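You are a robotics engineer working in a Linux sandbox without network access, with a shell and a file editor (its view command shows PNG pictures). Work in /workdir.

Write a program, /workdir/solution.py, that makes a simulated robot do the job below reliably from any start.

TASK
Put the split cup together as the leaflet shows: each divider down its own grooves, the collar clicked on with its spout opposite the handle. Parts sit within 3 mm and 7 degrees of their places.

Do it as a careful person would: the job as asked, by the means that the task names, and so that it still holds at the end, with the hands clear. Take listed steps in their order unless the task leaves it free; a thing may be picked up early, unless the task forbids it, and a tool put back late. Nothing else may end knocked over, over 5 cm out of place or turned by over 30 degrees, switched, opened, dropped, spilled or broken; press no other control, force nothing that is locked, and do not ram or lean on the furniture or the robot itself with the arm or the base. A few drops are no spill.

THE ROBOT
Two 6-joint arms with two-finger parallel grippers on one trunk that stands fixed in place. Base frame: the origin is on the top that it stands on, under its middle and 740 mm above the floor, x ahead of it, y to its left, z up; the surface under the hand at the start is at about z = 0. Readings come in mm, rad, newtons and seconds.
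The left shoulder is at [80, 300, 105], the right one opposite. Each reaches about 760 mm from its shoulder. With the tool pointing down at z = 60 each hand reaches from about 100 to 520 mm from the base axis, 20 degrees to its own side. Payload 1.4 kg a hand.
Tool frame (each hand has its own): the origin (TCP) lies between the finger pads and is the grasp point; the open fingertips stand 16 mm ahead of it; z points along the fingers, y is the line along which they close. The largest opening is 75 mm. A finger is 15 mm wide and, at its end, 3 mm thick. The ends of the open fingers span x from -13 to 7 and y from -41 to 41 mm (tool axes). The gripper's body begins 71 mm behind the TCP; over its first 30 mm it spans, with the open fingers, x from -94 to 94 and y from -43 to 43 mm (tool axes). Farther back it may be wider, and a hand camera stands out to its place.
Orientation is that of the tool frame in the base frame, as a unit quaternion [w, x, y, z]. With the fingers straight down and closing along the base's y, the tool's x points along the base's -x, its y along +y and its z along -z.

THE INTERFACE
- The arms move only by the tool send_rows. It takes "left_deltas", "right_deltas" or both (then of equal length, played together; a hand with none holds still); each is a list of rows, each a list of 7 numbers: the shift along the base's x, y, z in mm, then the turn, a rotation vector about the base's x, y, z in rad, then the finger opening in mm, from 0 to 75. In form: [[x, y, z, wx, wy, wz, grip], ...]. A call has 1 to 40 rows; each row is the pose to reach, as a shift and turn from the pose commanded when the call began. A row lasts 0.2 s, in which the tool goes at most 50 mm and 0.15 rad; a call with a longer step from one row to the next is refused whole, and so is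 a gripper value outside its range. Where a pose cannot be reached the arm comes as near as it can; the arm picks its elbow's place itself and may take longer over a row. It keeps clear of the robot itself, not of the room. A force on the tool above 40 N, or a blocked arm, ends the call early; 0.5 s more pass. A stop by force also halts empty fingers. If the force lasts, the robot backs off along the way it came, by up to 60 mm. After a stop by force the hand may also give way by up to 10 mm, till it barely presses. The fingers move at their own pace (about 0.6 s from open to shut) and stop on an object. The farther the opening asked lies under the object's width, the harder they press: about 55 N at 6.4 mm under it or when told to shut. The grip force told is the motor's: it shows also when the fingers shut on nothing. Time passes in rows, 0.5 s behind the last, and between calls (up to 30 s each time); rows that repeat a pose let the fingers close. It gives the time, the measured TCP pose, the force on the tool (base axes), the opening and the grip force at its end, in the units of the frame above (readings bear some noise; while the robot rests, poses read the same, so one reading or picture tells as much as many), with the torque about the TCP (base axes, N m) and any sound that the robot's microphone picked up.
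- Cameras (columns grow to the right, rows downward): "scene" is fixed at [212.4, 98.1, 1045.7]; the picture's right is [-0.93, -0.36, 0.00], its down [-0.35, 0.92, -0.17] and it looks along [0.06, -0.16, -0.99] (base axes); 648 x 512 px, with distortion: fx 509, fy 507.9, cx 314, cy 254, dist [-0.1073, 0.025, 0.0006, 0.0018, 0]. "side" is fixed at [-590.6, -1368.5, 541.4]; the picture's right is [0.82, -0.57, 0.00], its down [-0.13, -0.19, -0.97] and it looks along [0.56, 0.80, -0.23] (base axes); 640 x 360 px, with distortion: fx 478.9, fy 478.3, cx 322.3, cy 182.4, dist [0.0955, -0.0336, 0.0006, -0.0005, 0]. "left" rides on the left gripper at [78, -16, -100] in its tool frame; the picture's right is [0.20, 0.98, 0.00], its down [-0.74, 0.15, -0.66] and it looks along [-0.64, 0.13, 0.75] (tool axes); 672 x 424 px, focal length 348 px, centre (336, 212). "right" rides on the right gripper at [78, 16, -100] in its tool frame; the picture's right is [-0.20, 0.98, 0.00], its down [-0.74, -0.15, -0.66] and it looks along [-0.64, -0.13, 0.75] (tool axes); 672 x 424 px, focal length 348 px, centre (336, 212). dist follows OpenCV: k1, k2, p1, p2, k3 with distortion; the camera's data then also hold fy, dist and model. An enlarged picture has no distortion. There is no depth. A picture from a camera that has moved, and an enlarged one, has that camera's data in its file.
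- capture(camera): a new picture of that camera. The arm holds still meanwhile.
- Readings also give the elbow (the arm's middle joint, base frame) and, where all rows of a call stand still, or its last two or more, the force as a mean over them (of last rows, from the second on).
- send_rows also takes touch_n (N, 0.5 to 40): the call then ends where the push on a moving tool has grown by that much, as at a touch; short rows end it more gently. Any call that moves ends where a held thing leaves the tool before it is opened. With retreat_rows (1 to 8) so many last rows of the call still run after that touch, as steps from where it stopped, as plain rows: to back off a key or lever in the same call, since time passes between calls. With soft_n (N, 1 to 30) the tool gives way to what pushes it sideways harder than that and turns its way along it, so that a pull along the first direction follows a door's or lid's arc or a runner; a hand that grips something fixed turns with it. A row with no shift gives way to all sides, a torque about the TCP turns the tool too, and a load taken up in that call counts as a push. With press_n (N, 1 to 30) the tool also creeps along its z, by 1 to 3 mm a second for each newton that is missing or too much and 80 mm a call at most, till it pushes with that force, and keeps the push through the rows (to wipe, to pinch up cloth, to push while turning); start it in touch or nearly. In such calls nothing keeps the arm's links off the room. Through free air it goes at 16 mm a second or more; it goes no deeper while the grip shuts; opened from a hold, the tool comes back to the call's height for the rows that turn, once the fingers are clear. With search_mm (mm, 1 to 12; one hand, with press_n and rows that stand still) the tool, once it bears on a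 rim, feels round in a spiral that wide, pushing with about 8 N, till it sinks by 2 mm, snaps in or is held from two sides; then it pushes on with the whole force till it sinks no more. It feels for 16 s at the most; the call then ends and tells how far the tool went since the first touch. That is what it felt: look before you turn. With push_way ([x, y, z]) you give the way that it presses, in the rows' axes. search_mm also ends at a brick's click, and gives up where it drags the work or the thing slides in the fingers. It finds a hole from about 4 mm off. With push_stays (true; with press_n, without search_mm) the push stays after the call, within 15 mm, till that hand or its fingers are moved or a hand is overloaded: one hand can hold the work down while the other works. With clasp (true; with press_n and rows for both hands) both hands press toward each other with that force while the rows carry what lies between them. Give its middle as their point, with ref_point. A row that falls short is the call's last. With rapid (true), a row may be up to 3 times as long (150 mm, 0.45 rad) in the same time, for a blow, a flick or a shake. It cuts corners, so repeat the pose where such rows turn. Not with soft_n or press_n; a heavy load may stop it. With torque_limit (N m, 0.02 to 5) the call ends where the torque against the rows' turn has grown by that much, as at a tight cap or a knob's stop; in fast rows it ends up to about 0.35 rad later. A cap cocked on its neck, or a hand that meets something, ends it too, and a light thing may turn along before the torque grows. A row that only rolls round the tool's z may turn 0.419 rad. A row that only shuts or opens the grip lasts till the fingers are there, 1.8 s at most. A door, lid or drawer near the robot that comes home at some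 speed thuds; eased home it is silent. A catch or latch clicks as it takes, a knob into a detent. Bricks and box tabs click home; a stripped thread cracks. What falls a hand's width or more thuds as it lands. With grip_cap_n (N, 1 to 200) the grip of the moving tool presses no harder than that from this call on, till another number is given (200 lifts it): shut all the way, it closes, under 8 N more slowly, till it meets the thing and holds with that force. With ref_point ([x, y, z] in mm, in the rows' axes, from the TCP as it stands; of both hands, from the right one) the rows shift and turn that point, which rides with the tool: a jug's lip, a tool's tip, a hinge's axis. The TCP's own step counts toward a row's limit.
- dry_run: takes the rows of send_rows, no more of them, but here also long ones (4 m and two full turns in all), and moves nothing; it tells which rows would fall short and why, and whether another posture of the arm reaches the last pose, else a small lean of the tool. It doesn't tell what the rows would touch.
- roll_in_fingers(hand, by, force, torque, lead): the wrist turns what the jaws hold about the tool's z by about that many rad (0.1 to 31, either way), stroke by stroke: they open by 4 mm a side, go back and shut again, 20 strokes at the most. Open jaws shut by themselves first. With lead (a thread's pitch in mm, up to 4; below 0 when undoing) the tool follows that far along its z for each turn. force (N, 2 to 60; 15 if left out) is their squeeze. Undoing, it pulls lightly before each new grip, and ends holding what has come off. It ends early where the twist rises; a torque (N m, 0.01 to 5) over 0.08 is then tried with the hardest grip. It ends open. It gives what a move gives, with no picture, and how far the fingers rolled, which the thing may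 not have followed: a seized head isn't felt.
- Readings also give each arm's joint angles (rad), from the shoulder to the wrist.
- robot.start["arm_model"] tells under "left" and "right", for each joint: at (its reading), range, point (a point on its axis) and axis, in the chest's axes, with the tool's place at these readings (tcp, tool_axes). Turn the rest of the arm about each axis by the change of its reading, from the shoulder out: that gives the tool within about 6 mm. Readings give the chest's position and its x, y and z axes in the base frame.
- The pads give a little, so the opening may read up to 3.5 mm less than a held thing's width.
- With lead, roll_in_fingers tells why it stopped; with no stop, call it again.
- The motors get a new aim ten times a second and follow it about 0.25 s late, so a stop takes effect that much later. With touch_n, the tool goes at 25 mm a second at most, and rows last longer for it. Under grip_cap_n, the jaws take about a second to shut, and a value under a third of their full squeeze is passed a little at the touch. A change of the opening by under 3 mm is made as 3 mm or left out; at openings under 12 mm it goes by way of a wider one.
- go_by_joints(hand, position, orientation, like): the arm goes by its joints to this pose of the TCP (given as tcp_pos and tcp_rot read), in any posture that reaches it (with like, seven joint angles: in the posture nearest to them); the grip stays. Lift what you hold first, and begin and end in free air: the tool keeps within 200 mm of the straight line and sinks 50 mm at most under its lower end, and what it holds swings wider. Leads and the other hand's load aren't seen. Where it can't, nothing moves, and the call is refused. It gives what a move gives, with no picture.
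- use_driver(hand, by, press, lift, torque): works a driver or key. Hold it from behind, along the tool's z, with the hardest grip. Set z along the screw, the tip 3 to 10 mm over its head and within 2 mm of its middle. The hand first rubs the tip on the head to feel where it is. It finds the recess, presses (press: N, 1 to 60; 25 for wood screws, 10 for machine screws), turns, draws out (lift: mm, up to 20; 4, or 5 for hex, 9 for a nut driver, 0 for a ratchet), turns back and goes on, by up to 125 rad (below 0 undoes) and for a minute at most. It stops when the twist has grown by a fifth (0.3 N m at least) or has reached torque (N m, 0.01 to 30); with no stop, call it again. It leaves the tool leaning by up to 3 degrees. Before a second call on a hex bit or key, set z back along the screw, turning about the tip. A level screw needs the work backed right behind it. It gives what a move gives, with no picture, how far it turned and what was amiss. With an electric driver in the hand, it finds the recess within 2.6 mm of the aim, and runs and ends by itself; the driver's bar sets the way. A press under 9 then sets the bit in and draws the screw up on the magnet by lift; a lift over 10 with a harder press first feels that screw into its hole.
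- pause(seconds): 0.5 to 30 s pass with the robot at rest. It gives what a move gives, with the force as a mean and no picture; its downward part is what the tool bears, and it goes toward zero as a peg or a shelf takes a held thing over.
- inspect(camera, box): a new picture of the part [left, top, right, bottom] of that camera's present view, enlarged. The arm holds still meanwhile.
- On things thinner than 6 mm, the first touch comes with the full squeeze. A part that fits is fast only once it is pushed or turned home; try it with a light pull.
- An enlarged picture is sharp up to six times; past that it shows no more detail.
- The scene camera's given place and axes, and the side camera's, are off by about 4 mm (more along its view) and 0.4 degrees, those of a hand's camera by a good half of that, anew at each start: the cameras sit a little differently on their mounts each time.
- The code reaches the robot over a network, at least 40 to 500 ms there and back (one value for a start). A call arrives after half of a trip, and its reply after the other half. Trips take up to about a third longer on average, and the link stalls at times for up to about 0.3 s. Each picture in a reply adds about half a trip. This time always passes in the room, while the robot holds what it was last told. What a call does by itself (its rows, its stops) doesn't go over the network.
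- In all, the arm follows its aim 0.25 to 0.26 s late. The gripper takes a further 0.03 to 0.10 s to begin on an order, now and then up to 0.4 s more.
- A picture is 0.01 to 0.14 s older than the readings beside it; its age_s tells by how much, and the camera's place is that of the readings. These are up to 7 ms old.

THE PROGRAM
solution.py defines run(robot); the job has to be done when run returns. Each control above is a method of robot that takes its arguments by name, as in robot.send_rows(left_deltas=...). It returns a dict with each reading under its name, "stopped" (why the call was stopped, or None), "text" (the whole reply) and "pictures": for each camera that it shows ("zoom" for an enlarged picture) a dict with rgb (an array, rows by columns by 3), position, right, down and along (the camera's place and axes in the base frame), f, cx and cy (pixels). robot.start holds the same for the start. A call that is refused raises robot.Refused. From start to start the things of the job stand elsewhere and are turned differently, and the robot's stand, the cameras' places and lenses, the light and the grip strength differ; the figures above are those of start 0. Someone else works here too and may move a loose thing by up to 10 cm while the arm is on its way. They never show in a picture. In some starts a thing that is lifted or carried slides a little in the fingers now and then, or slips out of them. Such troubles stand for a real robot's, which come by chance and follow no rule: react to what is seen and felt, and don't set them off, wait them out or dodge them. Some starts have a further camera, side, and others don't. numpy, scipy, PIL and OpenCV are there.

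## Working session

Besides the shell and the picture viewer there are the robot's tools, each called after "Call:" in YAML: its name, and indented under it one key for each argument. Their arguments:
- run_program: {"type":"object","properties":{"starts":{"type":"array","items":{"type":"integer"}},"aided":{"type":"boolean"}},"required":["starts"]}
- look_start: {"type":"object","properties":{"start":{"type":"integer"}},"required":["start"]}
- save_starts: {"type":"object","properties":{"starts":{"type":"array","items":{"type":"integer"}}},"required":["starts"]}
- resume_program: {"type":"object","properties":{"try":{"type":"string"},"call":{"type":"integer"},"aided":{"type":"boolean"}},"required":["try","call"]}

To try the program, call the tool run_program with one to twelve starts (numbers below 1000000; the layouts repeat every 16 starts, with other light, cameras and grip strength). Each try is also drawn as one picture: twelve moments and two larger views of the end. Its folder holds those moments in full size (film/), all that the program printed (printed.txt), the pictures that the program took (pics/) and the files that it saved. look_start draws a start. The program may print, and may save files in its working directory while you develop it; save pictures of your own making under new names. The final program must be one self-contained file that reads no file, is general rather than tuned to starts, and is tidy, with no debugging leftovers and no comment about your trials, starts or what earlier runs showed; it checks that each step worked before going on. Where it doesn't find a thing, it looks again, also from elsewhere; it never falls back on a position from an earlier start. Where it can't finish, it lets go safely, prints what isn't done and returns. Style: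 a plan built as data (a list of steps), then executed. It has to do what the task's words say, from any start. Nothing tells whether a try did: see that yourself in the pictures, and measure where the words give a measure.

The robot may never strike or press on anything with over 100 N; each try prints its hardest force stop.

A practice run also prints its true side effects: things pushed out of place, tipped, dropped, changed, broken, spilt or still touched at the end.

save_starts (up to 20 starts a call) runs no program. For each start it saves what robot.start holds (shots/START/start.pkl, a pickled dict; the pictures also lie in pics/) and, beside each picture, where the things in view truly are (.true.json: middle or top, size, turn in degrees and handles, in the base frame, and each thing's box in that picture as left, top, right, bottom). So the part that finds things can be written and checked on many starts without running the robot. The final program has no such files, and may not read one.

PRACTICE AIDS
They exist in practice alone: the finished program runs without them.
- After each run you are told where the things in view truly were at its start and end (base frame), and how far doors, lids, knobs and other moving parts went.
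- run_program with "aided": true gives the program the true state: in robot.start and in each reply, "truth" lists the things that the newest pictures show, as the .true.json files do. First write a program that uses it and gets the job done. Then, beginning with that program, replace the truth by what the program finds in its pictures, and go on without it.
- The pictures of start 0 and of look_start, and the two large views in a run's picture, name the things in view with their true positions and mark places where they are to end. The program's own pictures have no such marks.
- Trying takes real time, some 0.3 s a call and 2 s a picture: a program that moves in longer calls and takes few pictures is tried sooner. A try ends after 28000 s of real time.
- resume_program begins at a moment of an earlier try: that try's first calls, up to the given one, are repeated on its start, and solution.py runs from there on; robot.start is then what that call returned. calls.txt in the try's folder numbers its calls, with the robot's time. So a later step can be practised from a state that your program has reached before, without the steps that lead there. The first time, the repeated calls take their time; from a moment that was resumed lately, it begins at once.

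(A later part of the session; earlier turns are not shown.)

```bash
cd /workdir; cat src/d_parts.py src/e_arm.py src/f_room.py
```

```text
# ---------------------------------------------------------------- the parts, each in its own frame
# Origins lie at the foot. In the finished cup all x axes point from the handle to the spout.

GROOVE_PITCH = 17.0
RIM = 95.0


def both_sides(pieces, axis=1):
    return [side for piece in pieces for side in (piece, mirrored(piece, axis))]


def cup_shape():
    ribs = []
    for groove, end in ((0, 44.2), (1, 40.65), (-1, 40.65), (2, 29.4), (-2, 29.4)):
        for side in (-1, 1):
            wall = np.sqrt(51.4 ** 2 - (groove * GROOVE_PITCH + side * 3.25) ** 2)
            profile = ((2, 5.2), (4.5, 5.2), (2, 87.3), (4.5, 91.3))
            ribs.append(np.array([(x, groove * GROOVE_PITCH + side * y, z) for x in (end, wall) for y, z in profile]))
    neck = np.vstack([box((-52, -58.2), (-3.5, 3.5), (20, 90.1)), box((-52, -58.2), (-1, 1), (94.8,))])
    head = np.vstack([box((-58.1, -62.2), (-8, 8), (20, 74.2)), box((-59, -61.2), (-4, 4), (82,))])
    stop = box((-52, -68.1), (-12, 12), (14.9, 19.9))
    return Shape([*both_sides(ribs, 0), neck, head, stop],
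                 [circle(53.1, RIM), circle(50, RIM), circle(53.1, 2)], spacing=3.0)


def plate(corners, thickness):
    return np.array([(side * x, y, z) for x, z in corners for side in (-1, 1) for y in (-thickness / 2, thickness / 2)])


def divider_shape(half):
    return Shape([plate(((half - 3, 0), (half, 4), (half, 84)), 2.9),
                  plate(((15, 84), (15, 105), (14.1, 107.1), (12, 108)), 2.9)], spacing=1.5, plain=True)


def rack_shape():
    bounds = [-100, *[slot + side * 2.1 for slot in RACK_SLOTS for side in (-1, 1)], 100]
    blocks = [box((-59.6, 59.6), bounds[k:k + 2], (8, 26.8)) for k in range(0, len(bounds), 2)]
    return Shape([box((-59.6, 59.6), (-100, 100), (0, 8)), *blocks], spacing=3.0)


def handle_shape():
    channel = both_sides([box((19.9, 28), (8.9, 12), (1.2, 63.4)), box((25.3, 28), (4.2, 8.9), (1.2, 63.4))])
    bars = [bevelled((-28, 19.8), (-9.15, 9.15), zs, 2.5) for zs in ((0, 11.1), (52.7, 63.5))]
    return Shape([box((17.2, 19.9), (-12, 12), (1.2, 63.4)), *channel, *bars,
                  bevelled((-28, -13.7), (-9.15, 9.15), (0, 63.5), 2.5)], spacing=1.5, plain=True)


def collar_shape():
    wall = box((44.3, 71.9), (20, 23), (14, 27.9))
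    nose = np.vstack([box((71.9,), (20, 23), (14, 27.9)), box((90,), (8.9, 12), (14, 18))])
    floor = np.array([(x, side * y, z) for x, y in ((50, 23), (71.9, 23), (90, 12)) for side in (-1, 1) for z in (11, 14)])
    profile = ((3, 14), (5.5, 14), (3, 24.8), (5.5, 27.9), (4.8, 27.9))
    ribs = [np.array([(62 + side * x, y, z) for y in (16.5, 20) for x, z in profile]) for side in (-1, 1)]
    top = circle(58, 14)
    lines = [top[5:34], top[39:68], circle(58, 0), circle(45, 14), circle(45, 11)]
    fillers = ring_pieces(45.1, 57.9, (11, 14)) + ring_pieces(54, 57.9, (0, 11))
    return Shape([floor, box((-67, -55), (-12, 12), (11, 14)), *both_sides([wall, nose, *ribs])], lines, fillers,
                 plain=True)


def comb_shape():
    tooth = np.vstack([box((-2.5, 2.5), (-2.5, 2.5), (2.9, 12.3)), box((-1.25, 1.25), (-1.25, 1.25), (0,))])
    return Shape([box((-2.5, 2.5), (-19, 19), (12.3, 31.8)), *[tooth + (0, 8.55 * k, 0) for k in range(-2, 3)]],
                 spacing=1.0, plain=True)


def holder_shape():
    return Shape([box((-16.2, 16.2), (-25.2, 25.2), (0, 8)), *both_sides([box((3.2, 16.2), (-25.2, 25.2), (8, 19.2))], 0)],
                 spacing=1.5)


def leaflet_shape():
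    return Shape([np.vstack([box((-210, 210), (-96, -94), (1,)), box((-210, 210), (54, 56), (262,))])], spacing=8.0)


def hand_solid(opening):
    """Fingers and body in the tool frame."""
    tip, kink, root = box((-7, 7), (0, 3), (16,)), box((-18, 8), (0, 7.5), (-8,)), box((-55, 8), (0, 25), (-57,))
    finger = [np.vstack([tip, kink]), np.vstack([kink, root]), box((-55, 10), (0, 25), (-57, -72))]
    return Solid([*both_sides([piece + (0, opening / 2, 0) for piece in finger]),
                  box((-50, 10), (-94, 94), (-62, -100))])


RACK_SLOTS = (-84, -42, 0, 42, 84)
CUP, RACK, HANDLE, COLLAR = cup_shape(), rack_shape(), handle_shape(), collar_shape()
COMB, HOLDER, LEAFLET = comb_shape(), holder_shape(), leaflet_shape()
CUP_WALL = Solid(ring_pieces(50, 53, (0, RIM - 1)))
DIVIDERS = {'purple': divider_shape(49), 'teal': divider_shape(45.5), 'pink': divider_shape(34.5)}

# ---------------------------------------------------------------- the arms

JOINTS = [0, 1, 3, 4, 5, 6]
FRICTION_LAG = np.array([5, 9, 10, 7, 6, 7]) * 1e-3
STIFFNESS = np.array([80, 80, 80, 35, 10, 10]) * 1e3
OPEN = 75.0
PADS, TIPS = 6.0, 16.0
FINGERTIP_BALLS, ARM_BALLS = slice(9, 15), 26
DOWN = np.diag([-1.0, 1.0, -1.0])


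class Trouble(Exception):
    """A step did not work."""


class Dropped(Trouble):
    """The hand has lost what it held."""


def hand_axes(yaw, pitch):
    """Fingers down, then leaning by pitch toward the heading yaw."""
    return turn((0, 0, yaw)) @ turn((0, -pitch, 0)) @ DOWN


def between(first, second, count):
    shift, spin = gap(first, second)
    return [moved(first, shift * k / count, spin * k / count) for k in range(1, count + 1)]


class Arm:
    """One arm. 'Read' poses are the motors'; 'true' poses have the error that the cameras have shown added."""

    def __init__(self, robot, side):
        self.robot, self.side = robot, side
        start = robot.start
        model, chest = start['arm_model'][side], np.array(start['chest position'])
        self.zero = np.array(model['at'])[JOINTS]
        self.limits = np.array(model['range'])[JOINTS]
        self.pivots = np.array(model['point'])[JOINTS] + chest
        self.axes = unit(np.array(model['axis'])[JOINTS])
        self.zero_tool = pose(model['tcp'] + chest, Rotation.from_matrix(np.array(model['tool_axes']).T).as_matrix())
        self.base = self.pivots[0, :2]
        self.joints = self.zero
        self.note(start)
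        self.aim = self.read
        self.camera = View(start['pictures'][side])
        self.mount = inv(self.read) @ self.camera.frame
        self.opening = min(self.width, OPEN)
        self.load = np.zeros((0, 3))
        self.lag, self.bias = np.zeros(6), np.zeros(6)
        self.error = np.zeros(15)
        self.doubt = np.diag(np.square([0.02, 0.02, 0.02, 0.05, 0.03, 0.03, 3, 3, 3, 12, 12, 8, 0.01, 0.01, 0.01]))
        self.learned_at = None

    # -- kinematics

    def links(self, joints):
        """How each link has moved from the model's posture, for a list of postures."""
        joints = np.atleast_2d(joints)
        chain, result = np.tile(np.eye(4), (len(joints), 1, 1)), []
        for k in range(6):
            cross = np.cross(np.eye(3), self.axes[k])
            angle = (joints[:, k] - self.zero[k])[:, None, None]
            step = np.tile(np.eye(4), (len(joints), 1, 1))
            step[:, :3, :3] += np.sin(angle) * cross + (1 - np.cos(angle)) * (cross @ cross)
            step[:, :3, 3] = self.pivots[k] - step[:, :3, :3] @ self.pivots[k]
            chain = chain @ step
            result.append(chain)
        return np.stack(result, axis=1)

    def tools(self, joints):
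        return self.links(joints)[:, -1] @ self.zero_tool

    def rates(self, joints):
        """The tool's pose and its Jacobian."""
        links = self.links(joints)[0]
        tool = links[-1] @ self.zero_tool
        axes = np.einsum('kij,kj->ki', links[:, :3, :3], self.axes)
        pivots = np.einsum('kij,kj->ki', links[:, :3, :3], self.pivots) + links[:, :3, 3]
        return tool, np.vstack([np.cross(axes, tool[:3, 3] - pivots).T, axes.T])

    def solve(self, read, seed=None):
        """Joint angles for a read pose, or None."""
        if seed is None:
            ways = [tool[:2, 3] - self.base - 100 * tool[:2, 2] for tool in (read, self.zero_tool)]
            swing = np.arctan2(*ways[0][::-1]) - np.arctan2(*ways[1][::-1])
            seed = np.array([self.zero[0] + wrap(swing) * np.sign(self.axes[0, 2]), 0.3, 1.4, 1.2, 1.57, 0])
        joints, weights = np.array(seed, float), np.array([1, 1, 1, 200, 200, 200])
        for _ in range(30):
            tool, jacobian = self.rates(joints)
            miss, jacobian = np.concatenate(gap(tool, read)) * weights, jacobian * weights[:, None]
            if np.abs(miss).max() < 0.02:
                return joints
            step = np.linalg.solve(jacobian.T @ jacobian + 50 * np.eye(6), jacobian.T @ miss)
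            joints += step * min(1, 0.6 / np.abs(step).max())
        return None

    def room(self, joints):
        """How far the nearest joint is from its end."""
        return np.minimum(joints - self.limits[:, 0], self.limits[:, 1] - joints).min()

    def posture(self, true, seed=None, room=0.04):
        """Joint angles that bring the hand to a true pose, or None."""
        joints = self.solve(true, seed) if seed is None else seed
        for _ in range(2):
            if joints is not None:
                offset = self.error_rates(joints) @ self.error
                joints = self.solve(moved(true, -offset[:3], -offset[3:]), joints)
        return joints if joints is not None and self.room(joints) >= room else None

    # -- the error of the readings

    def error_rates(self, joints):
        tool, jacobian = self.rates(joints)
        return np.hstack([jacobian, np.vstack([tool[:3, :3], np.zeros((3, 3))]), np.eye(6)])

    @property
    def frame(self):
        """The true pose of the hand."""
        offset = self.error_rates(self.joints) @ self.error
        return moved(self.read, offset[:3], offset[3:])

    def way_since_learning(self):
        if self.learned_at is None:
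            return 1.5
        shift, spin = gap(self.learned_at, self.read)
        return min(np.linalg.norm(shift) / 200 + np.linalg.norm(spin), 1.5)

    def learn(self, true):
        """Takes in that the hand was seen to be at this pose."""
        self.doubt[9:, 9:] += np.diag(np.square([2.5] * 3 + [0.008] * 3)) * (0.3 + self.way_since_learning())
        rates = self.error_rates(self.joints)
        noise = np.diag(np.square([0.1] * 3 + [0.0005] * 3))
        gain = self.doubt @ rates.T @ np.linalg.inv(rates @ self.doubt @ rates.T + noise)
        self.error += gain @ (np.concatenate(gap(self.read, true)) - rates @ self.error)
        self.doubt -= gain @ rates @ self.doubt
        self.learned_at = self.read

    # -- the room that the arm takes

    def balls(self, joints, opening=None):
        """Centres, for each posture, and radii of balls that cover the arm, the hand and its load."""
        links = self.links(joints)
        ends = np.einsum('nkij,kj->nki', links[..., :3, :3], self.pivots) + links[..., :3, 3]
        centres = [ends[:, k] + (ends[:, k + 1] - ends[:, k]) * share
                   for k, shares in ((1, (0.4, 0.7)), (2, (0, 0.25, 0.5, 0.75)), (3, (0, 1)), (4, (1,))) for share in shares]
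        half = (self.opening if opening is None else opening) / 2
        finger = [(0, half + 1, 11, 7), (-3, half + 3, -3, 11), (-8, half + 6, -20, 15), (-8, half + 10, -42, 18),
                  (-35, half + 10, -50, 22), (0, 28, -78, 30), (-28, 28, -78, 28)]
        camera = self.mount[:3, 3]
        fingers = [side for ball in finger for side in (ball, mirrored([ball], 1)[0])]
        hand = np.array([*fingers, (0, 0, -115, 40), (*camera, 20), (45, camera[1] / 2, -112, 15)])
        local = np.vstack([hand[:, :3], self.load])
        offset = self.error_rates(np.atleast_2d(joints)[-1]) @ self.error
        tools = links[:, -1] @ self.zero_tool
        held = local @ (turn(offset[3:]) @ tools[:, :3, :3]).transpose(0, 2, 1) + tools[:, None, :3, 3] + offset[:3]
        radii = np.r_[[45, 45, 55, 50, 50, 50, 48, 42, 40], hand[:, 3], np.zeros(len(self.load))]
        return np.concatenate([np.stack(centres, axis=1), held], axis=1), radii

    # -- moving

    def note(self, reply):
        w, x, y, z = reply[self.side + '_tcp_rot']
        self.read = pose(reply[self.side + '_tcp_pos'], Rotation.from_quat([x, y, z, w]).as_matrix())
        joints = np.array(reply[self.side + '_joint angles'])[JOINTS]
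        exact = self.solve(self.read, joints)
        self.joints = joints if exact is None else exact
        self.width = reply[self.side + '_width']
        self.force = np.array(reply[self.side + '_force'])

    def rows(self, aims):
        return {self.side + '_deltas': [[*map(float, np.concatenate(gap(self.aim, aim))), float(self.opening)]
                                        for aim in aims]}

    def send(self, aims, **limits):
        """Plays commanded poses. Gives the last reply."""
        steps = []
        for aim in aims:
            last = steps[-1] if steps else self.aim
            shift, spin = gap(last, aim)
            steps += between(last, aim, int(max(np.linalg.norm(shift) / 48, np.linalg.norm(spin) / 0.145)) + 1)
        for first in range(0, len(steps), 40):
            chunk = steps[first:first + 40]
            reply = self.robot.send_rows(**self.rows(chunk), **limits)
            self.note(reply)
            self.aim = chunk[-1]
            if reply['stopped'] or 'out of reach' in reply['text']:
                self.aim, self.lag, self.bias = self.read, np.zeros(6), np.zeros(6)
                break
        if len(self.load) and self.width < 0.5:
            raise Dropped('the fingers are empty')
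        return reply

    def follow(self, path, **limits):
        """Runs through postures, leading each joint by what its friction holds it back."""
        aims, last = [], self.joints
        for joints in path:
            self.lag = np.clip(self.lag + 6 * (joints - last), -FRICTION_LAG, FRICTION_LAG)
            aims.append(joints + self.lag + self.bias)
            last = joints
        return self.send(self.tools(np.array(aims)), **limits)

    def follow_free(self, path, gain=0.5):
        """The same in free air, where it has to arrive."""
        reply = self.follow(path)
        if reply['stopped'] or 'out of reach' in reply['text']:
            raise Trouble(f"the {self.side} arm stopped short: {reply['stopped'] or 'out of reach'}")
        self.bias = np.clip(self.bias + gain * (path[-1] - self.joints), -0.03, 0.03)
        return reply

    def line(self, goal, step):
        """Postures along the straight way to a true pose."""
        shift, spin = gap(self.frame, goal)
        count = int(max(np.linalg.norm(shift) / step, np.linalg.norm(spin) / 0.1)) + 1
        path = [self.joints]
        for waypoint in between(self.frame, goal, count):
            path.append(self.posture(waypoint, path[-1], room=0.015))
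            if path[-1] is None:
                raise Trouble(f'the {self.side} arm cannot reach there')
        return path[1:]

    def glide(self, goal, step=10.0):
        return self.follow_free(self.line(goal, step), gain=0.3)

    def ease(self, goal, back):
        """Backs off and comes in to a pose. Each joint arrives the same way round every time, so that its
        friction and play repeat and can be aimed off for."""
        end = self.posture(goal, self.joints, room=0.015)
        start = self.posture(moved(goal, back), self.joints, room=0.0)
        if end is None or start is None:
            raise Trouble(f'the {self.side} arm cannot reach there')
        run_up = np.copysign(np.maximum(np.abs(start - end), 2.5 * FRICTION_LAG), start - end + 0.3 * FRICTION_LAG)
        self.follow_free([end + share * run_up for share in (1, 1, 0.8, 0.6, 0.4, 0.2, 0.1, 0)], gain=0.5)

    def press(self, forces):
        """Pushes straight down with the fingertips, harder and harder until something snaps. Tells whether it did.
        Each joint is aimed off by what it gives under that load, so that the tips do not skid."""
        down = np.array([0, 0, -1.0])
        give = self.rates(self.joints)[1].T @ np.r_[down, np.cross(TIPS * self.read[:3, 2], down)] / STIFFNESS
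        rest, last, snapped = self.joints + self.bias, 0.0, False
        for force in forces:
            reply = self.send(self.tools(rest + np.outer([*np.linspace(last, force, 4)[1:], force], give)))
            last, snapped = 0.0 if reply['stopped'] else force, 'snap' in reply.get('heard', '')
            if snapped or reply['stopped'] or self.force[2] > 33:
                break
        self.send(self.tools(rest + np.outer(np.linspace(last, 0, 6), give)))
        return snapped

    def grip(self, opening):
        self.opening = opening
        self.send([self.aim])


# ---------------------------------------------------------------- keeping clear

ARM_GAP = 20.0


def post(radius, top):
    return np.vstack([circle(radius, z, 12)[:-1] for z in (-50, top)])


class Thing:
    """A thing that stands on the table or rides with a carrier: another thing or a hand."""

    def __init__(self, name, shape):
        self.name, self.shape = name, shape
        self.carrier = self.offset = None

    @property
    def frame(self):
        return self.offset if self.carrier is None else self.carrier.frame @ self.offset

    @property
    def ground(self):
        """The lowest of the things that carry this one."""
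        return self.carrier.ground if isinstance(self.carrier, Thing) else self

    def put(self, frame, carrier=None):
        self.carrier, self.offset = carrier, frame if carrier is None else inv(carrier.frame) @ frame

    def rests_on(self, other):
        return self.carrier is other or isinstance(self.carrier, Thing) and self.carrier.rests_on(other)


class Room:
    """What the arms have to keep clear of."""

    def __init__(self, arms, things):
        self.arms, self.things = arms, things
        strut = np.vstack([circle(22, 60, 12) + (6, 0, 0), circle(22, 700, 12) - (215, 0, 0)])
        self.fixed = [post(54, 46), post(40, 86), strut, *[post(50, 130) + (*arm.base, 0) for arm in arms]]
        self.random = np.random.default_rng(0)

    def partner(self, arm):
        return self.arms[arm is self.arms[0]]

    def pieces(self, without=()):
        return self.fixed + [apply(thing.frame, thing.shape.bulk) for thing in self.things.values()
                             if thing.offset is not None and thing.carrier not in self.arms and thing not in without]

    @staticmethod
    def clearance(centres, radii, solid):
        """How far each ball is from the table and the solid."""
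        distance = np.minimum(solid.distance(centres.reshape(-1, 3)).reshape(centres.shape[:2]), centres[..., 2])
        distance[:, 0] = np.inf
        return distance - radii

    def from_partner(self, arm, centres, radii, postures=None):
        """How far each ball is from the other arm, as it stands or in the given postures."""
        partner = self.partner(arm)
        others, sizes = partner.balls(partner.joints if postures is None else postures)
        apart = np.linalg.norm(centres[:, :, None, None] - others, axis=-1) - sizes
        return apart.min(axis=(2, 3)) - radii - ARM_GAP

    @staticmethod
    def spread(arm, corners, pace=1.0):
        """Postures from corner to corner, one for each row."""
        path = []
        for a, b in zip(corners, corners[1:]):
            tools = arm.tools(np.linspace(a, b, 9))
            shift = np.linalg.norm(np.diff(tools[:, :3, 3], axis=0), axis=1).max() * 8
            angle = max(np.linalg.norm(gap(*pair)[1]) for pair in zip(tools, tools[1:])) * 8
            path += [*np.linspace(a, b, int(max(shift / 36, angle / 0.12) / pace) + 2)[1:], b]
        return path[:-1]

    def routes(self, arm, end):
        """Corners of clear ways to a posture: straight, or by way of one or two others."""
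        solid, start = Solid(self.pieces()), arm.joints

        def free_room(path):
            centres, radii = arm.balls(path)
            return centres, np.minimum(self.clearance(centres, radii, solid), self.from_partner(arm, centres, radii))

        ends, at_ends = free_room(np.array([start, end]))

        def clear(path, margin):
            centres, room = free_room(path)
            near_ends = at_ends - 2 + 0.2 * np.linalg.norm(centres[:, None] - ends, axis=-1)
            return (room >= np.minimum(near_ends.min(axis=1), margin)).all()

        for margin, count, size in ((28, 0, 0), (28, 1, 0.12), (28, 2, 0.12), (28, 1, 0.3), (28, 2, 0.25),
                                    (15, 1, 0.15), (15, 2, 0.2), (15, 2, 0.4), (15, 3, 0.4)):
            shares = np.sort(self.random.uniform(-0.1, 1.1, (150 if count else 1, count, 1)).clip(0, 1), axis=1)
            noise = self.random.normal(0, size, (*shares.shape[:2], 6)) * (1, 1, 1, 1, 0.4, 0.3)
            vias = np.clip(start + shares * (end - start) + noise, arm.limits[:, 0] + 0.05, arm.limits[:, 1] - 0.05)
            ways = [np.array([start, *via, end]) for via in vias]
            for corners in sorted(ways, key=lambda way: np.linalg.norm(np.diff(way, axis=0), axis=1).sum()):
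                path = np.vstack([np.linspace(a, b, int(np.abs(b - a).max() / 0.025) + 2) for a, b in zip(corners, corners[1:])])
                if clear(path[::7], margin) and clear(path, margin):
                    yield corners

    def travel(self, arm, end):
        """Takes the arm to a posture along a clear way."""
        if end is None:
            raise Trouble(f'the {arm.side} arm cannot reach there')
        for corners in itertools.islice(self.routes(arm, end), 10):
            path = self.spread(arm, corners, 0.6 if len(arm.load) else 1.0)
            sketch = arm.tools(np.array(path[::-1][::len(path) // 38 + 1][::-1]))
            if 'short' not in arm.robot.dry_run(**arm.rows(sketch))['text']:
                arm.follow_free(path)
                return
        raise Trouble(f'there is no clear way for the {arm.side} arm')
```

```bash
cd /workdir; cat src/g_find.py src/h_bench.py src/i_job.py
```

```text
# ---------------------------------------------------------------- finding things on the table

CELL = 3.0
GRID = np.stack(np.meshgrid(np.arange(60, 800, CELL), np.arange(-600, 450, CELL)), axis=-1)

# How each thing looks from above: its tint, at which height, between which radii it has that tint and has not.
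LOOKS = {
    'leaflet': ('bright', 130, (0, 130), [(300, 330)]),
    'collar': ('warm', 12, (45, 58), [(0, 36), (75, 90)]),
    'rack': ('coloured', 30, (0, 65), [(125, 145)]),
    'holder': ('warm', 20, (0, 20), [(42, 60)]),
    'handle': ('dark', 35, (0, 18), [(50, 68)]),
    'cup': ('fine', 60, (44, 60), [(0, 25), (72, 84)]),
}


def mean_over(image, radii):
    offsets = np.arange(-110, 111) * CELL
    distance = np.hypot(*np.meshgrid(offsets, offsets))
    kernel = ((distance >= radii[0]) & (distance <= radii[1])).astype(np.float32)
    return cv2.filter2D(image.astype(np.float32), -1, kernel / kernel.sum(), borderType=cv2.BORDER_CONSTANT)


def free_pixels(view, pieces):
    """A mask of the picture without what these convex pieces cover."""
    free = np.ones(view.rgb.shape[:2], np.uint8)
    for piece in pieces:
        ahead = piece[(piece - view.eye) @ view.frame[:3, 2] > 30]
        if len(ahead) > 2:
            cv2.fillConvexPoly(free, cv2.convexHull(view.project(ahead).astype(np.int32)), 0)
    return cv2.erode(free, np.ones((9, 9), np.uint8)).astype(np.float32)


def tinted(view, pixels, shown, tint):
    """How much each spot has this tint, compared with the table's own colour."""
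    tones = sample(np.log(view.rgb.astype(np.float32) + 10), pixels)
    tones = np.where(shown[..., None], tones - np.median(tones[shown], axis=0), 0).astype(np.float32)
    light = tones.mean(axis=2)
    around = cv2.medianBlur(np.clip(128 + 100 * light, 0, 255).astype(np.uint8), 61) / 100 - 1.28
    amount = {
        'bright': (light - 0.1) / 0.4,
        'coloured': (np.ptp(tones, axis=2) - 0.2) / 0.3,
        'warm': (tones[..., 0] - tones[..., 2] - 0.2) / 0.4,
        'dark': (around - light - 0.1) / 0.4,
        'fine': np.abs(light - cv2.GaussianBlur(light, (0, 0), 2)) / 0.06 - 0.2,
    }[tint]
    return np.clip(amount, 0, 1).astype(np.float32) * shown


def likely_places(view, name, known, count):
    """The spots that look most like the thing, leaving out what the known pieces account for."""
    tint, level, filled, blanks = LOOKS[name]
    pixels = view.project(np.dstack([GRID, np.full(GRID.shape[:2], level)]))
    shown = view.within(pixels) & (sample(free_pixels(view, known), pixels) > 0.5)
    if not shown.any():
        return []
    amount = tinted(view, pixels, shown, tint)
    score = mean_over(amount, filled)
    for blank in blanks:
        score -= mean_over(amount, blank) / (mean_over(shown, blank) + 0.05) / len(blanks)
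    spots = []
    while len(spots) < count and score.max() > 0.1:
        row, column = np.unravel_index(score.argmax(), score.shape)
        cv2.circle(score, (int(column), int(row)), int(max(0.7 * filled[1], 40) / CELL), -1, -1)
        spots.append(np.array([*GRID[row, column], level]))
    return spots


def standing(view, shape, guesses, reach, covers=(), grain=1.5):
    """The best place on the table for a shape near the guesses, and the share of its edges found there."""
    results = [(guesses[0], 0.0)]
    for _, guess, start, end in search(view, shape, guesses, reach, covers, grain):
        level = apply(guess, shape.middle)[2]
        shift = view.on_level(end, level)[0] - view.on_level(start, level)[0]
        results.append(fit([view], shape, moved(guess, shift), (20, 20, 0.05, 1e-4, 1e-4, 0.3), covers,
                           blur=np.array([2.0, 1.0, 0.5]) * grain / 1.5))
    return max(results, key=lambda result: result[1])


HUES = {'pink': 325, 'teal': 170, 'purple': 255}


def colour_at(view, points):
    """Which of the dividers' colours shows at these points, or None."""
    seen = sample(view.rgb, view.project(points)[None]).astype(np.float32)
    hue, saturation, _ = cv2.cvtColor(seen / 255, cv2.COLOR_RGB2HSV)[0].T
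    votes = {name: np.mean((np.abs(hue - wanted) < 30) & (saturation > 0.25)) for name, wanted in HUES.items()}
    best = max(votes, key=votes.get)
    return best if votes[best] > 0.08 else None


# ---------------------------------------------------------------- the bench: where things are, and looking at them

SHAPES = {'leaflet': LEAFLET, 'collar': COLLAR, 'rack': RACK, 'holder': HOLDER, 'handle': HANDLE, 'cup': CUP,
          'comb': COMB, 'purple divider': DIVIDERS['purple'],
          **{f'{which} {colour} divider': DIVIDERS[colour] for colour in ('teal', 'pink') for which in ('first', 'second')}}
LOOSE = ('leaflet', 'collar', 'handle', 'cup')
BALL = unit(box((-1, 0, 1), (-1, 0, 1), (-1, 0, 1)))
FREE = (10, 10, 10, 0.06, 0.06, 0.06)
ON_TABLE = (10, 10, 0.01, 1e-4, 1e-4, 0.06)


class Lost(Trouble):
    """A thing is not where it was thought to be."""


class Bench:
    def __init__(self, robot):
        self.robot = robot
        self.arms = [Arm(robot, side) for side in ('left', 'right')]
        self.things = {name: Thing(name, shape) for name, shape in SHAPES.items()}
        self.room = Room(self.arms, self.things)
        self.scene = View(robot.start['pictures']['scene'])
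        self.unchecked = {self.things[name] for name in LOOSE}

    def whole(self, thing):
        """The shape of a thing with all that rests on it."""
        return thing.shape.joined([(other.shape, inv(thing.frame) @ other.frame)
                                   for other in self.things.values() if other.rests_on(thing)])

    def covers(self, thing):
        """What may hide a thing: the hands and the other things."""
        others = [other for other in self.things.values()
                  if other.offset is not None and other is not thing and not other.rests_on(thing)]
        return ([(hand_solid(arm.width), arm.frame, 2.0) for arm in self.arms]
                + [(other.shape.solid, other.frame, 0.4) for other in others]
                + [(CUP_WALL, other.frame, 0.0) for other in others if other.shape is CUP])

    # -- pictures

    def lens(self, arm):
        """The geometry of a hand's camera as it stands now, or of the scene camera."""
        if arm is None:
            return self.scene
        view = copy.copy(arm.camera)
        view.frame = arm.frame @ arm.mount
        return view

    def picture(self, arm, points=None, margin=0.0):
        """A new picture from a hand or the scene camera, enlarged to the points with a margin in mm."""
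        lens, camera = self.lens(arm), arm.side if arm else 'scene'
        if points is None:
            view = View(self.robot.capture(camera=camera)['pictures'][camera])
        else:
            pixels, pad = lens.project(points), margin * lens.scale(points.mean(axis=0))
            low = np.clip(pixels.min(axis=0) - pad, 0, lens.size - 60)
            high = np.clip(pixels.max(axis=0) + pad, low + 40, lens.size)
            view = View(self.robot.inspect(camera=camera, box=[int(n) for n in (*low, *high)])['pictures']['zoom'])
        if arm:
            view.frame = arm.frame @ inv(arm.read) @ view.frame
        return view

    # -- finding

    def find(self, name, view, arm=None):
        """Seeks a thing around where it last was, then all over a picture of the table. Tells whether it was found."""
        thing = self.things[name]
        riders = [other for other in self.things.values() if other.rests_on(thing)]
        shape, known = self.whole(thing) if riders else thing.shape, self.room.pieces([thing, *riders])
        for other in self.arms:
            centres, radii = other.balls(other.joints)
            known += [centre + BALL * (radius + 8) for centre, radius in zip(centres[0], radii) if other is not arm]
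        spots = [(spot, 25) for spot in likely_places(view, name, known, 4)]
        if thing.offset is not None:
            spots = [(thing.frame[:3, 3], 25), (thing.frame[:3, 3], 110), *spots]
        best, best_share = None, 0.0
        for spot, reach in spots:
            guesses = [upright(*spot[:2], 0, yaw) for yaw in np.radians(np.arange(0, 360, 8))]
            if name == 'leaflet':
                frame, share = standing(view, shape, guesses, reach + 65, grain=6)
            else:
                close = self.picture(arm, np.vstack([apply(guess, shape.bulk) for guess in guesses[::3]]), reach)
                frame, share = standing(close, shape, guesses, reach, grain=2)
            if share > best_share:
                best, best_share = frame, share
            if share > SURE_SHARE:
                break
        if best_share > LEAST_SHARE:
            thing.put(best)
        return best_share > LEAST_SHARE

    def read_rack(self, arm=None):
        """Tells the dividers in the rack by their colours and takes each one's place."""
        rack = self.things['rack']
        view = self.picture(arm, apply(rack.frame, box((-60, 60), (-100, 100), (0, 116))), 5)
        for thing in self.things.values():
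            if thing.carrier is rack:
                thing.carrier = thing.offset = None
        for slot in RACK_SLOTS:
            frame = rack.frame @ pose((0, slot, 8))
            colour = colour_at(view, apply(frame, box(range(-12, 13, 4), range(-4, 5), range(88, 108, 4))))
            waiting = [thing for thing in self.things.values() if thing.offset is None and thing.shape is DIVIDERS.get(colour)]
            if waiting:
                leans = [frame @ pose(axes=turn((lean, 0, 0))) for lean in (-0.035, 0.035)]
                fits = [fit([view], waiting[0].shape, lean, (0.3, 0.3, 0.02, 0.003, 0.003, 0.001), self.covers(waiting[0]))
                        for lean in leans]
                waiting[0].put(max(fits, key=lambda result: result[1])[0], rack)

    def park(self, arm, bearing=None):
        bearing = PARKING[arm.side] if bearing is None else bearing
        end = arm.posture(parked(arm, bearing))
        if np.abs(end - arm.joints).max() > 0.1:
            self.room.travel(arm, end)

    def draw_back(self):
        """Pulls both hands straight back and up from where they start, and swings them aside."""
        for arm in self.arms:
            ahead = np.arctan2(*(arm.read[:2, 3] - arm.base)[::-1])
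            corners = [arm.joints, *[arm.posture(parked(arm, bearing)) for bearing in (ahead, PARKING[arm.side])]]
            arm.follow_free(self.room.spread(arm, corners))

    def survey(self, names):
        """Finds things from above; what is hidden there is sought with the arms elsewhere, then with the hands' cameras."""
        missing = list(names)
        for side, bearing, own_camera in LOOKOUTS:
            arm = self.arms[side]
            self.park(self.room.partner(arm))
            self.park(arm, bearing)
            eye = arm if own_camera else None
            view = self.picture(eye)
            missing = [name for name in missing if not self.find(name, view, eye)]
            if 'rack' in names and 'rack' not in missing:
                self.read_rack(eye)
            if 'holder' in names and 'holder' not in missing:
                self.things['comb'].put(self.things['holder'].frame @ pose((0, 0, 8)), self.things['holder'])
            names = missing
            if not set(missing) - {'leaflet'}:
                return
        raise Trouble('nowhere to be seen: ' + ', '.join(missing))

    # -- measuring with a hand's camera

    def take_bearings(self, arm, thing, view):
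        """Finds a standing thing in a hand's picture. If the hand has moved since its last look, that tells
        where the hand truly is; if not, where the thing has got to."""
        shape, covers, frame = self.whole(thing), self.covers(thing), thing.frame
        if arm.way_since_learning() < 0.005:
            seen, share = standing(view, shape, [moved(frame, spin=(0, 0, yaw)) for yaw in (0, -0.07, 0.07)], 15, covers, 1)
            if share > LEAST_SHARE_NEAR:
                thing.ground.put(seen @ inv(frame) @ thing.ground.frame)
                return
        else:
            rolls = [rolled(view, frame, apply(frame, shape.middle), roll) for roll in (0, -0.05, 0.05, -0.1, 0.1)]
            seen, share = sighted(view, shape, rolls, 35, FREE, covers)
            true = frame @ inv(seen) @ arm.frame
            shift, spin = gap(arm.frame, true)
            doubt = 1.0 if thing.ground in self.unchecked and arm.learned_at is not None else 2.0
            if share > LEAST_SHARE_NEAR and np.linalg.norm(shift) < 20 * doubt and np.linalg.norm(spin) < 0.09 * doubt:
                arm.learn(true)
                return
        raise Lost(f'the {thing.name} is not where it was')

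    def look_at(self, arm, thing):
        margin = 12 + 20 * min(arm.way_since_learning(), 1)
        self.take_bearings(arm, thing, self.picture(arm, apply(thing.frame, self.whole(thing).points), margin))


def parked(arm, bearing):
    return pose((*arm.base + 190 * heading(bearing), 215), hand_axes(bearing, np.radians(25)))


PARKING = {'left': np.radians(45), 'right': np.radians(-75)}
# Which arm goes to which bearing for a look, and whether its own camera or the scene camera takes it.
LOOKOUTS = [(1, None, False), (1, 0.9, False), (1, 0.5, True), (1, -0.4, True), (0, -0.7, True), (1, None, False)]
SURE_SHARE, LEAST_SHARE, LEAST_SHARE_NEAR = 0.72, 0.6, 0.5


# ---------------------------------------------------------------- how each part is handled

# A grasp is the tool's pose in the part's frame, with the opening before, while and after holding.
Grasp = namedtuple('Grasp', 'frame opening width let_go')
# grasps serve to fit a part, spare ones only to shift it on the table. turns: the ways round in which it fits.
# heights: above its seat, where it arrives, is lined up, is checked and is let go.
# guides: its points that enter first; slack: how far off they may be lined up, along its x and y.
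# own_look: whether the holding hand's camera can see it and its seat.
Handling = namedtuple('Handling', 'grasps spare turns heights guides slack own_look')
BACK_OFF, LIFT = 50.0, 31.0


def grasps_at(point, bearings, pitches, *openings, ahead=PADS):
    """Grasps that put the fingers' pads, or their tips, on a point."""
    return [Grasp(pose(point, hand_axes(*np.radians((bearing, pitch)))) @ pose((0, 0, -ahead)), *openings)
            for pitch in pitches for bearing in bearings]


def band_grasps():
    return [grasp for angle in (60, -60, 90, -90, 125, -125) for grasp in
            grasps_at((*51.5 * heading(np.radians(angle)), 13), (angle + 90, angle - 90), (0, 20, 38), 40, 13, 34)]


def flange_presses(angle):
    """The open fingertips on the collar's flange, to one side of its middle."""
    return grasps_at((*33 * heading(np.radians(angle)), 14), (angle, angle + 180), (0, 10, 20, 30), OPEN, OPEN, OPEN, ahead=TIPS)


DIVIDER_HANDLING = Handling(grasps_at((0, 0, 100), (0, 180), (45, 52, 60), 30, 3, 10), [], (0, 180),
                            (112, 96, 72, 1), box((-45, 45), (0,), (0,)), (2.0, 1.4), False)
HANDLING = {
    **{name: DIVIDER_HANDLING for name in SHAPES if 'divider' in name},
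    'handle': Handling(grasps_at((-20, 0, 49), (0, 180), (0, 15, 30, 45), 50, 18, 40), [], (0,),
                       (100, 80, 66, 48, 0), box((23,), (-8, 8), (0,)), (0.9, 1.8), False),
    'collar': Handling(grasps_at((63, 0, 22), (180, 0), (0, 12, 24, 36), 72, 46, 65), band_grasps(), (0,),
                       (40, 15, 1.5), box((-53, 53), (0,), (0,)), (1.6, 1.6), True),
    'comb': Handling(grasps_at((0, 0, 25), (90, -90), (0, 12, 25, 40), 30, 5, 16), [], (0, 180),
                     (40, 19, 7, 0), box((0,), (-17, 17), (0,)), (1.8, 1.0), True),
}
Way = namedtuple('Way', 'leeway arm grasp frame')
AMPLE = 11.0


def bearing_of(hand):
    return yaw_of(hand @ pose(axes=DOWN))


class Planner:
    """Chooses arms, grasps and places."""

    def __init__(self, room):
        self.room = room

    @staticmethod
    def postures(arm, hold, rise):
        """The arm backed off from a hold, at it, and raised from it; None if one is out of reach."""
        postures = [None]
        for frame in (moved(hold, (0, 0, rise)), hold, hold @ pose((0, 0, -BACK_OFF))):
            postures.append(arm.posture(frame, postures[-1]))
            if postures[-1] is None:
                return None
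        return np.array(postures[:0:-1])

    def leeway(self, arm, hold, rise, opening, solid):
        """The least room, in mm, that the arm has for working at a hold."""
        postures = self.postures(arm, hold, rise)
        if postures is None:
            return -np.inf
        room = self.room.clearance(*arm.balls(postures, opening), solid)
        room[:, FINGERTIP_BALLS] += 16
        return min(room[:, :ARM_BALLS].min(), 150 * min(map(arm.room, postures)))

    def ways(self, grasps):
        return [Way(AMPLE, arm, grasp, None) for arm in self.room.arms for grasp in grasps]

    def holds(self, part, frames, ways, fitting=False):
        """Those of the ways that also serve for the part at one of these poses, the best first."""
        solid, handling, found = Solid(self.room.pieces([part])), HANDLING[part.name], []
        for (before, arm, grasp, _), frame in itertools.product(ways, frames):
            needs = (handling.heights[0], grasp.let_go) if fitting else (LIFT, grasp.opening)
            found.append(Way(min(before, self.leeway(arm, frame @ grasp.frame, *needs, solid)), arm, grasp, frame))
        return sorted([way for way in found if way.leeway > 2], key=lambda way: -way.leeway)

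    def free_spots(self, part, way):
        """Poses on the table where a part could stand for being taken in this way."""
        solid, size = Solid(self.room.pieces([part])), np.linalg.norm(part.shape.bulk[:, :2], axis=1).max()
        for swing, distance, bearing in itertools.product(np.radians((0, 30, -30, 60, -60)), (300, 250, 350, 400, 200, 450),
                                                          np.radians(sorted(range(-90, 91, 10), key=abs))):
            x, y = way.arm.base + distance * heading(bearing)
            if x > 130 and abs(y) < 430 and solid.distance([(x, y, 15), (x, y, 60)]).min() > size + 20:
                yield upright(x, y, 0, bearing + swing - bearing_of(way.grasp.frame))

    def spot_for(self, part, firsts, finals, wanted):
        """One of the first ways with a spot to which it can shift the part, for one of the final ways to take it."""
        for final in finals if firsts else []:
            for spot in self.free_spots(part, final):
                second = self.holds(part, [spot], [final._replace(leeway=AMPLE)])
                first = self.holds(part, [spot], firsts) if second and second[0].leeway >= max(wanted, 10) else []
                if first and first[0].leeway >= wanted:
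                    return first[0]
        return None

    def choose(self, part, seats):
        """The way to take a part, and whether that leads to its seat or only to a spot where it can be taken anew."""
        handling = HANDLING[part.name]
        here = self.holds(part, [part.frame], self.ways(handling.grasps))
        direct = self.holds(part, seats, here, fitting=True)
        finals = self.holds(part, seats, self.ways(handling.grasps), fitting=True)[:3]
        if direct and (direct[0].leeway > min(8, finals[0].leeway - 2) or part.carrier):
            return direct[0], True
        spare = self.holds(part, [part.frame], self.ways(handling.spare))
        for wanted, firsts in ((AMPLE, here), (7, here), (AMPLE, spare), (7, spare), (2, here + spare)):
            way = self.spot_for(part, [way for way in firsts if way.leeway >= wanted], finals, wanted)
            if way:
                return way, False
        if direct:
            return direct[0], True
        raise Trouble(f'neither arm can take the {part.name} to its place')

    def onward(self, part, seats, way):
        """The same for a part that is held already."""
        held = [way._replace(leeway=AMPLE, grasp=way.grasp._replace(frame=inv(part.offset)))]
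        direct = self.holds(part, seats, held, fitting=True)
        if direct:
            return direct[0], True
        finals = self.holds(part, seats, self.ways(HANDLING[part.name].grasps), fitting=True)[:3]
        way = self.spot_for(part, held, finals, 2) if part.name in LOOSE else None
        if way is None:
            raise Trouble(f'the {part.name} cannot be brought to its place')
        return way, False

    def presses(self, collar):
        """Ways to press on the collar's flange, the handiest first."""
        ways = [way for angle in range(0, 360, 30)
                for way in self.holds(collar, [collar.frame], self.ways(flange_presses(angle)))[:1]]
        return sorted(ways, key=lambda way: np.linalg.norm((way.frame @ way.grasp.frame)[:2, 3] - way.arm.base) - 30 * way.leeway)

    def lookouts(self, arm, target):
        """The arm's present posture, and others in which its camera faces the target."""
        yield arm.joints
        for bearing, slope, distance in itertools.product(np.radians(np.arange(0, 360, 12)), (0.5, 0.7), (300, 350, 400, 450)):
            eye = target - distance * np.array([*np.cos(slope) * heading(bearing), -np.sin(slope)])
            if 40 < np.linalg.norm(eye[:2] - arm.base) < 560:
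                hand = pose(axes=hand_axes(0, np.radians(50) - slope)) @ arm.mount
                axes = hand_axes(bearing - np.arctan2(hand[1, 2], hand[0, 2]), np.radians(50) - slope)
                joints = arm.posture(pose(eye - axes @ arm.mount[:3, 3], axes), room=0.1)
                if joints is not None:
                    yield joints

    def lookout(self, arm, target, hold, postures):
        """A posture from which the arm's camera watches the other hand work at a target, from the side."""
        solid, ways = Solid(self.room.pieces()), []
        for joints in self.lookouts(arm, target):
            eye = arm.tools(joints)[0] @ arm.mount
            sight = target - eye[:3, 3]
            askew = abs(np.sin(np.arctan2(sight[1], sight[0]) - bearing_of(hold)))
            balls = arm.balls(joints, OPEN)
            room = min(self.room.clearance(*balls, solid).min(), self.room.from_partner(arm, *balls, postures).min())
            if askew > 0.4 and room > 12 and unit(sight) @ eye[:3, 2] > 0.975:
                ways.append((min(room, 35) - 25 * abs(askew - 0.85) - 0.06 * np.linalg.norm(sight) + 8 * unit(sight)[2]
                             + 12 * (joints is arm.joints), joints))
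        return max(ways, key=lambda way: way[0])[1] if ways else None
```

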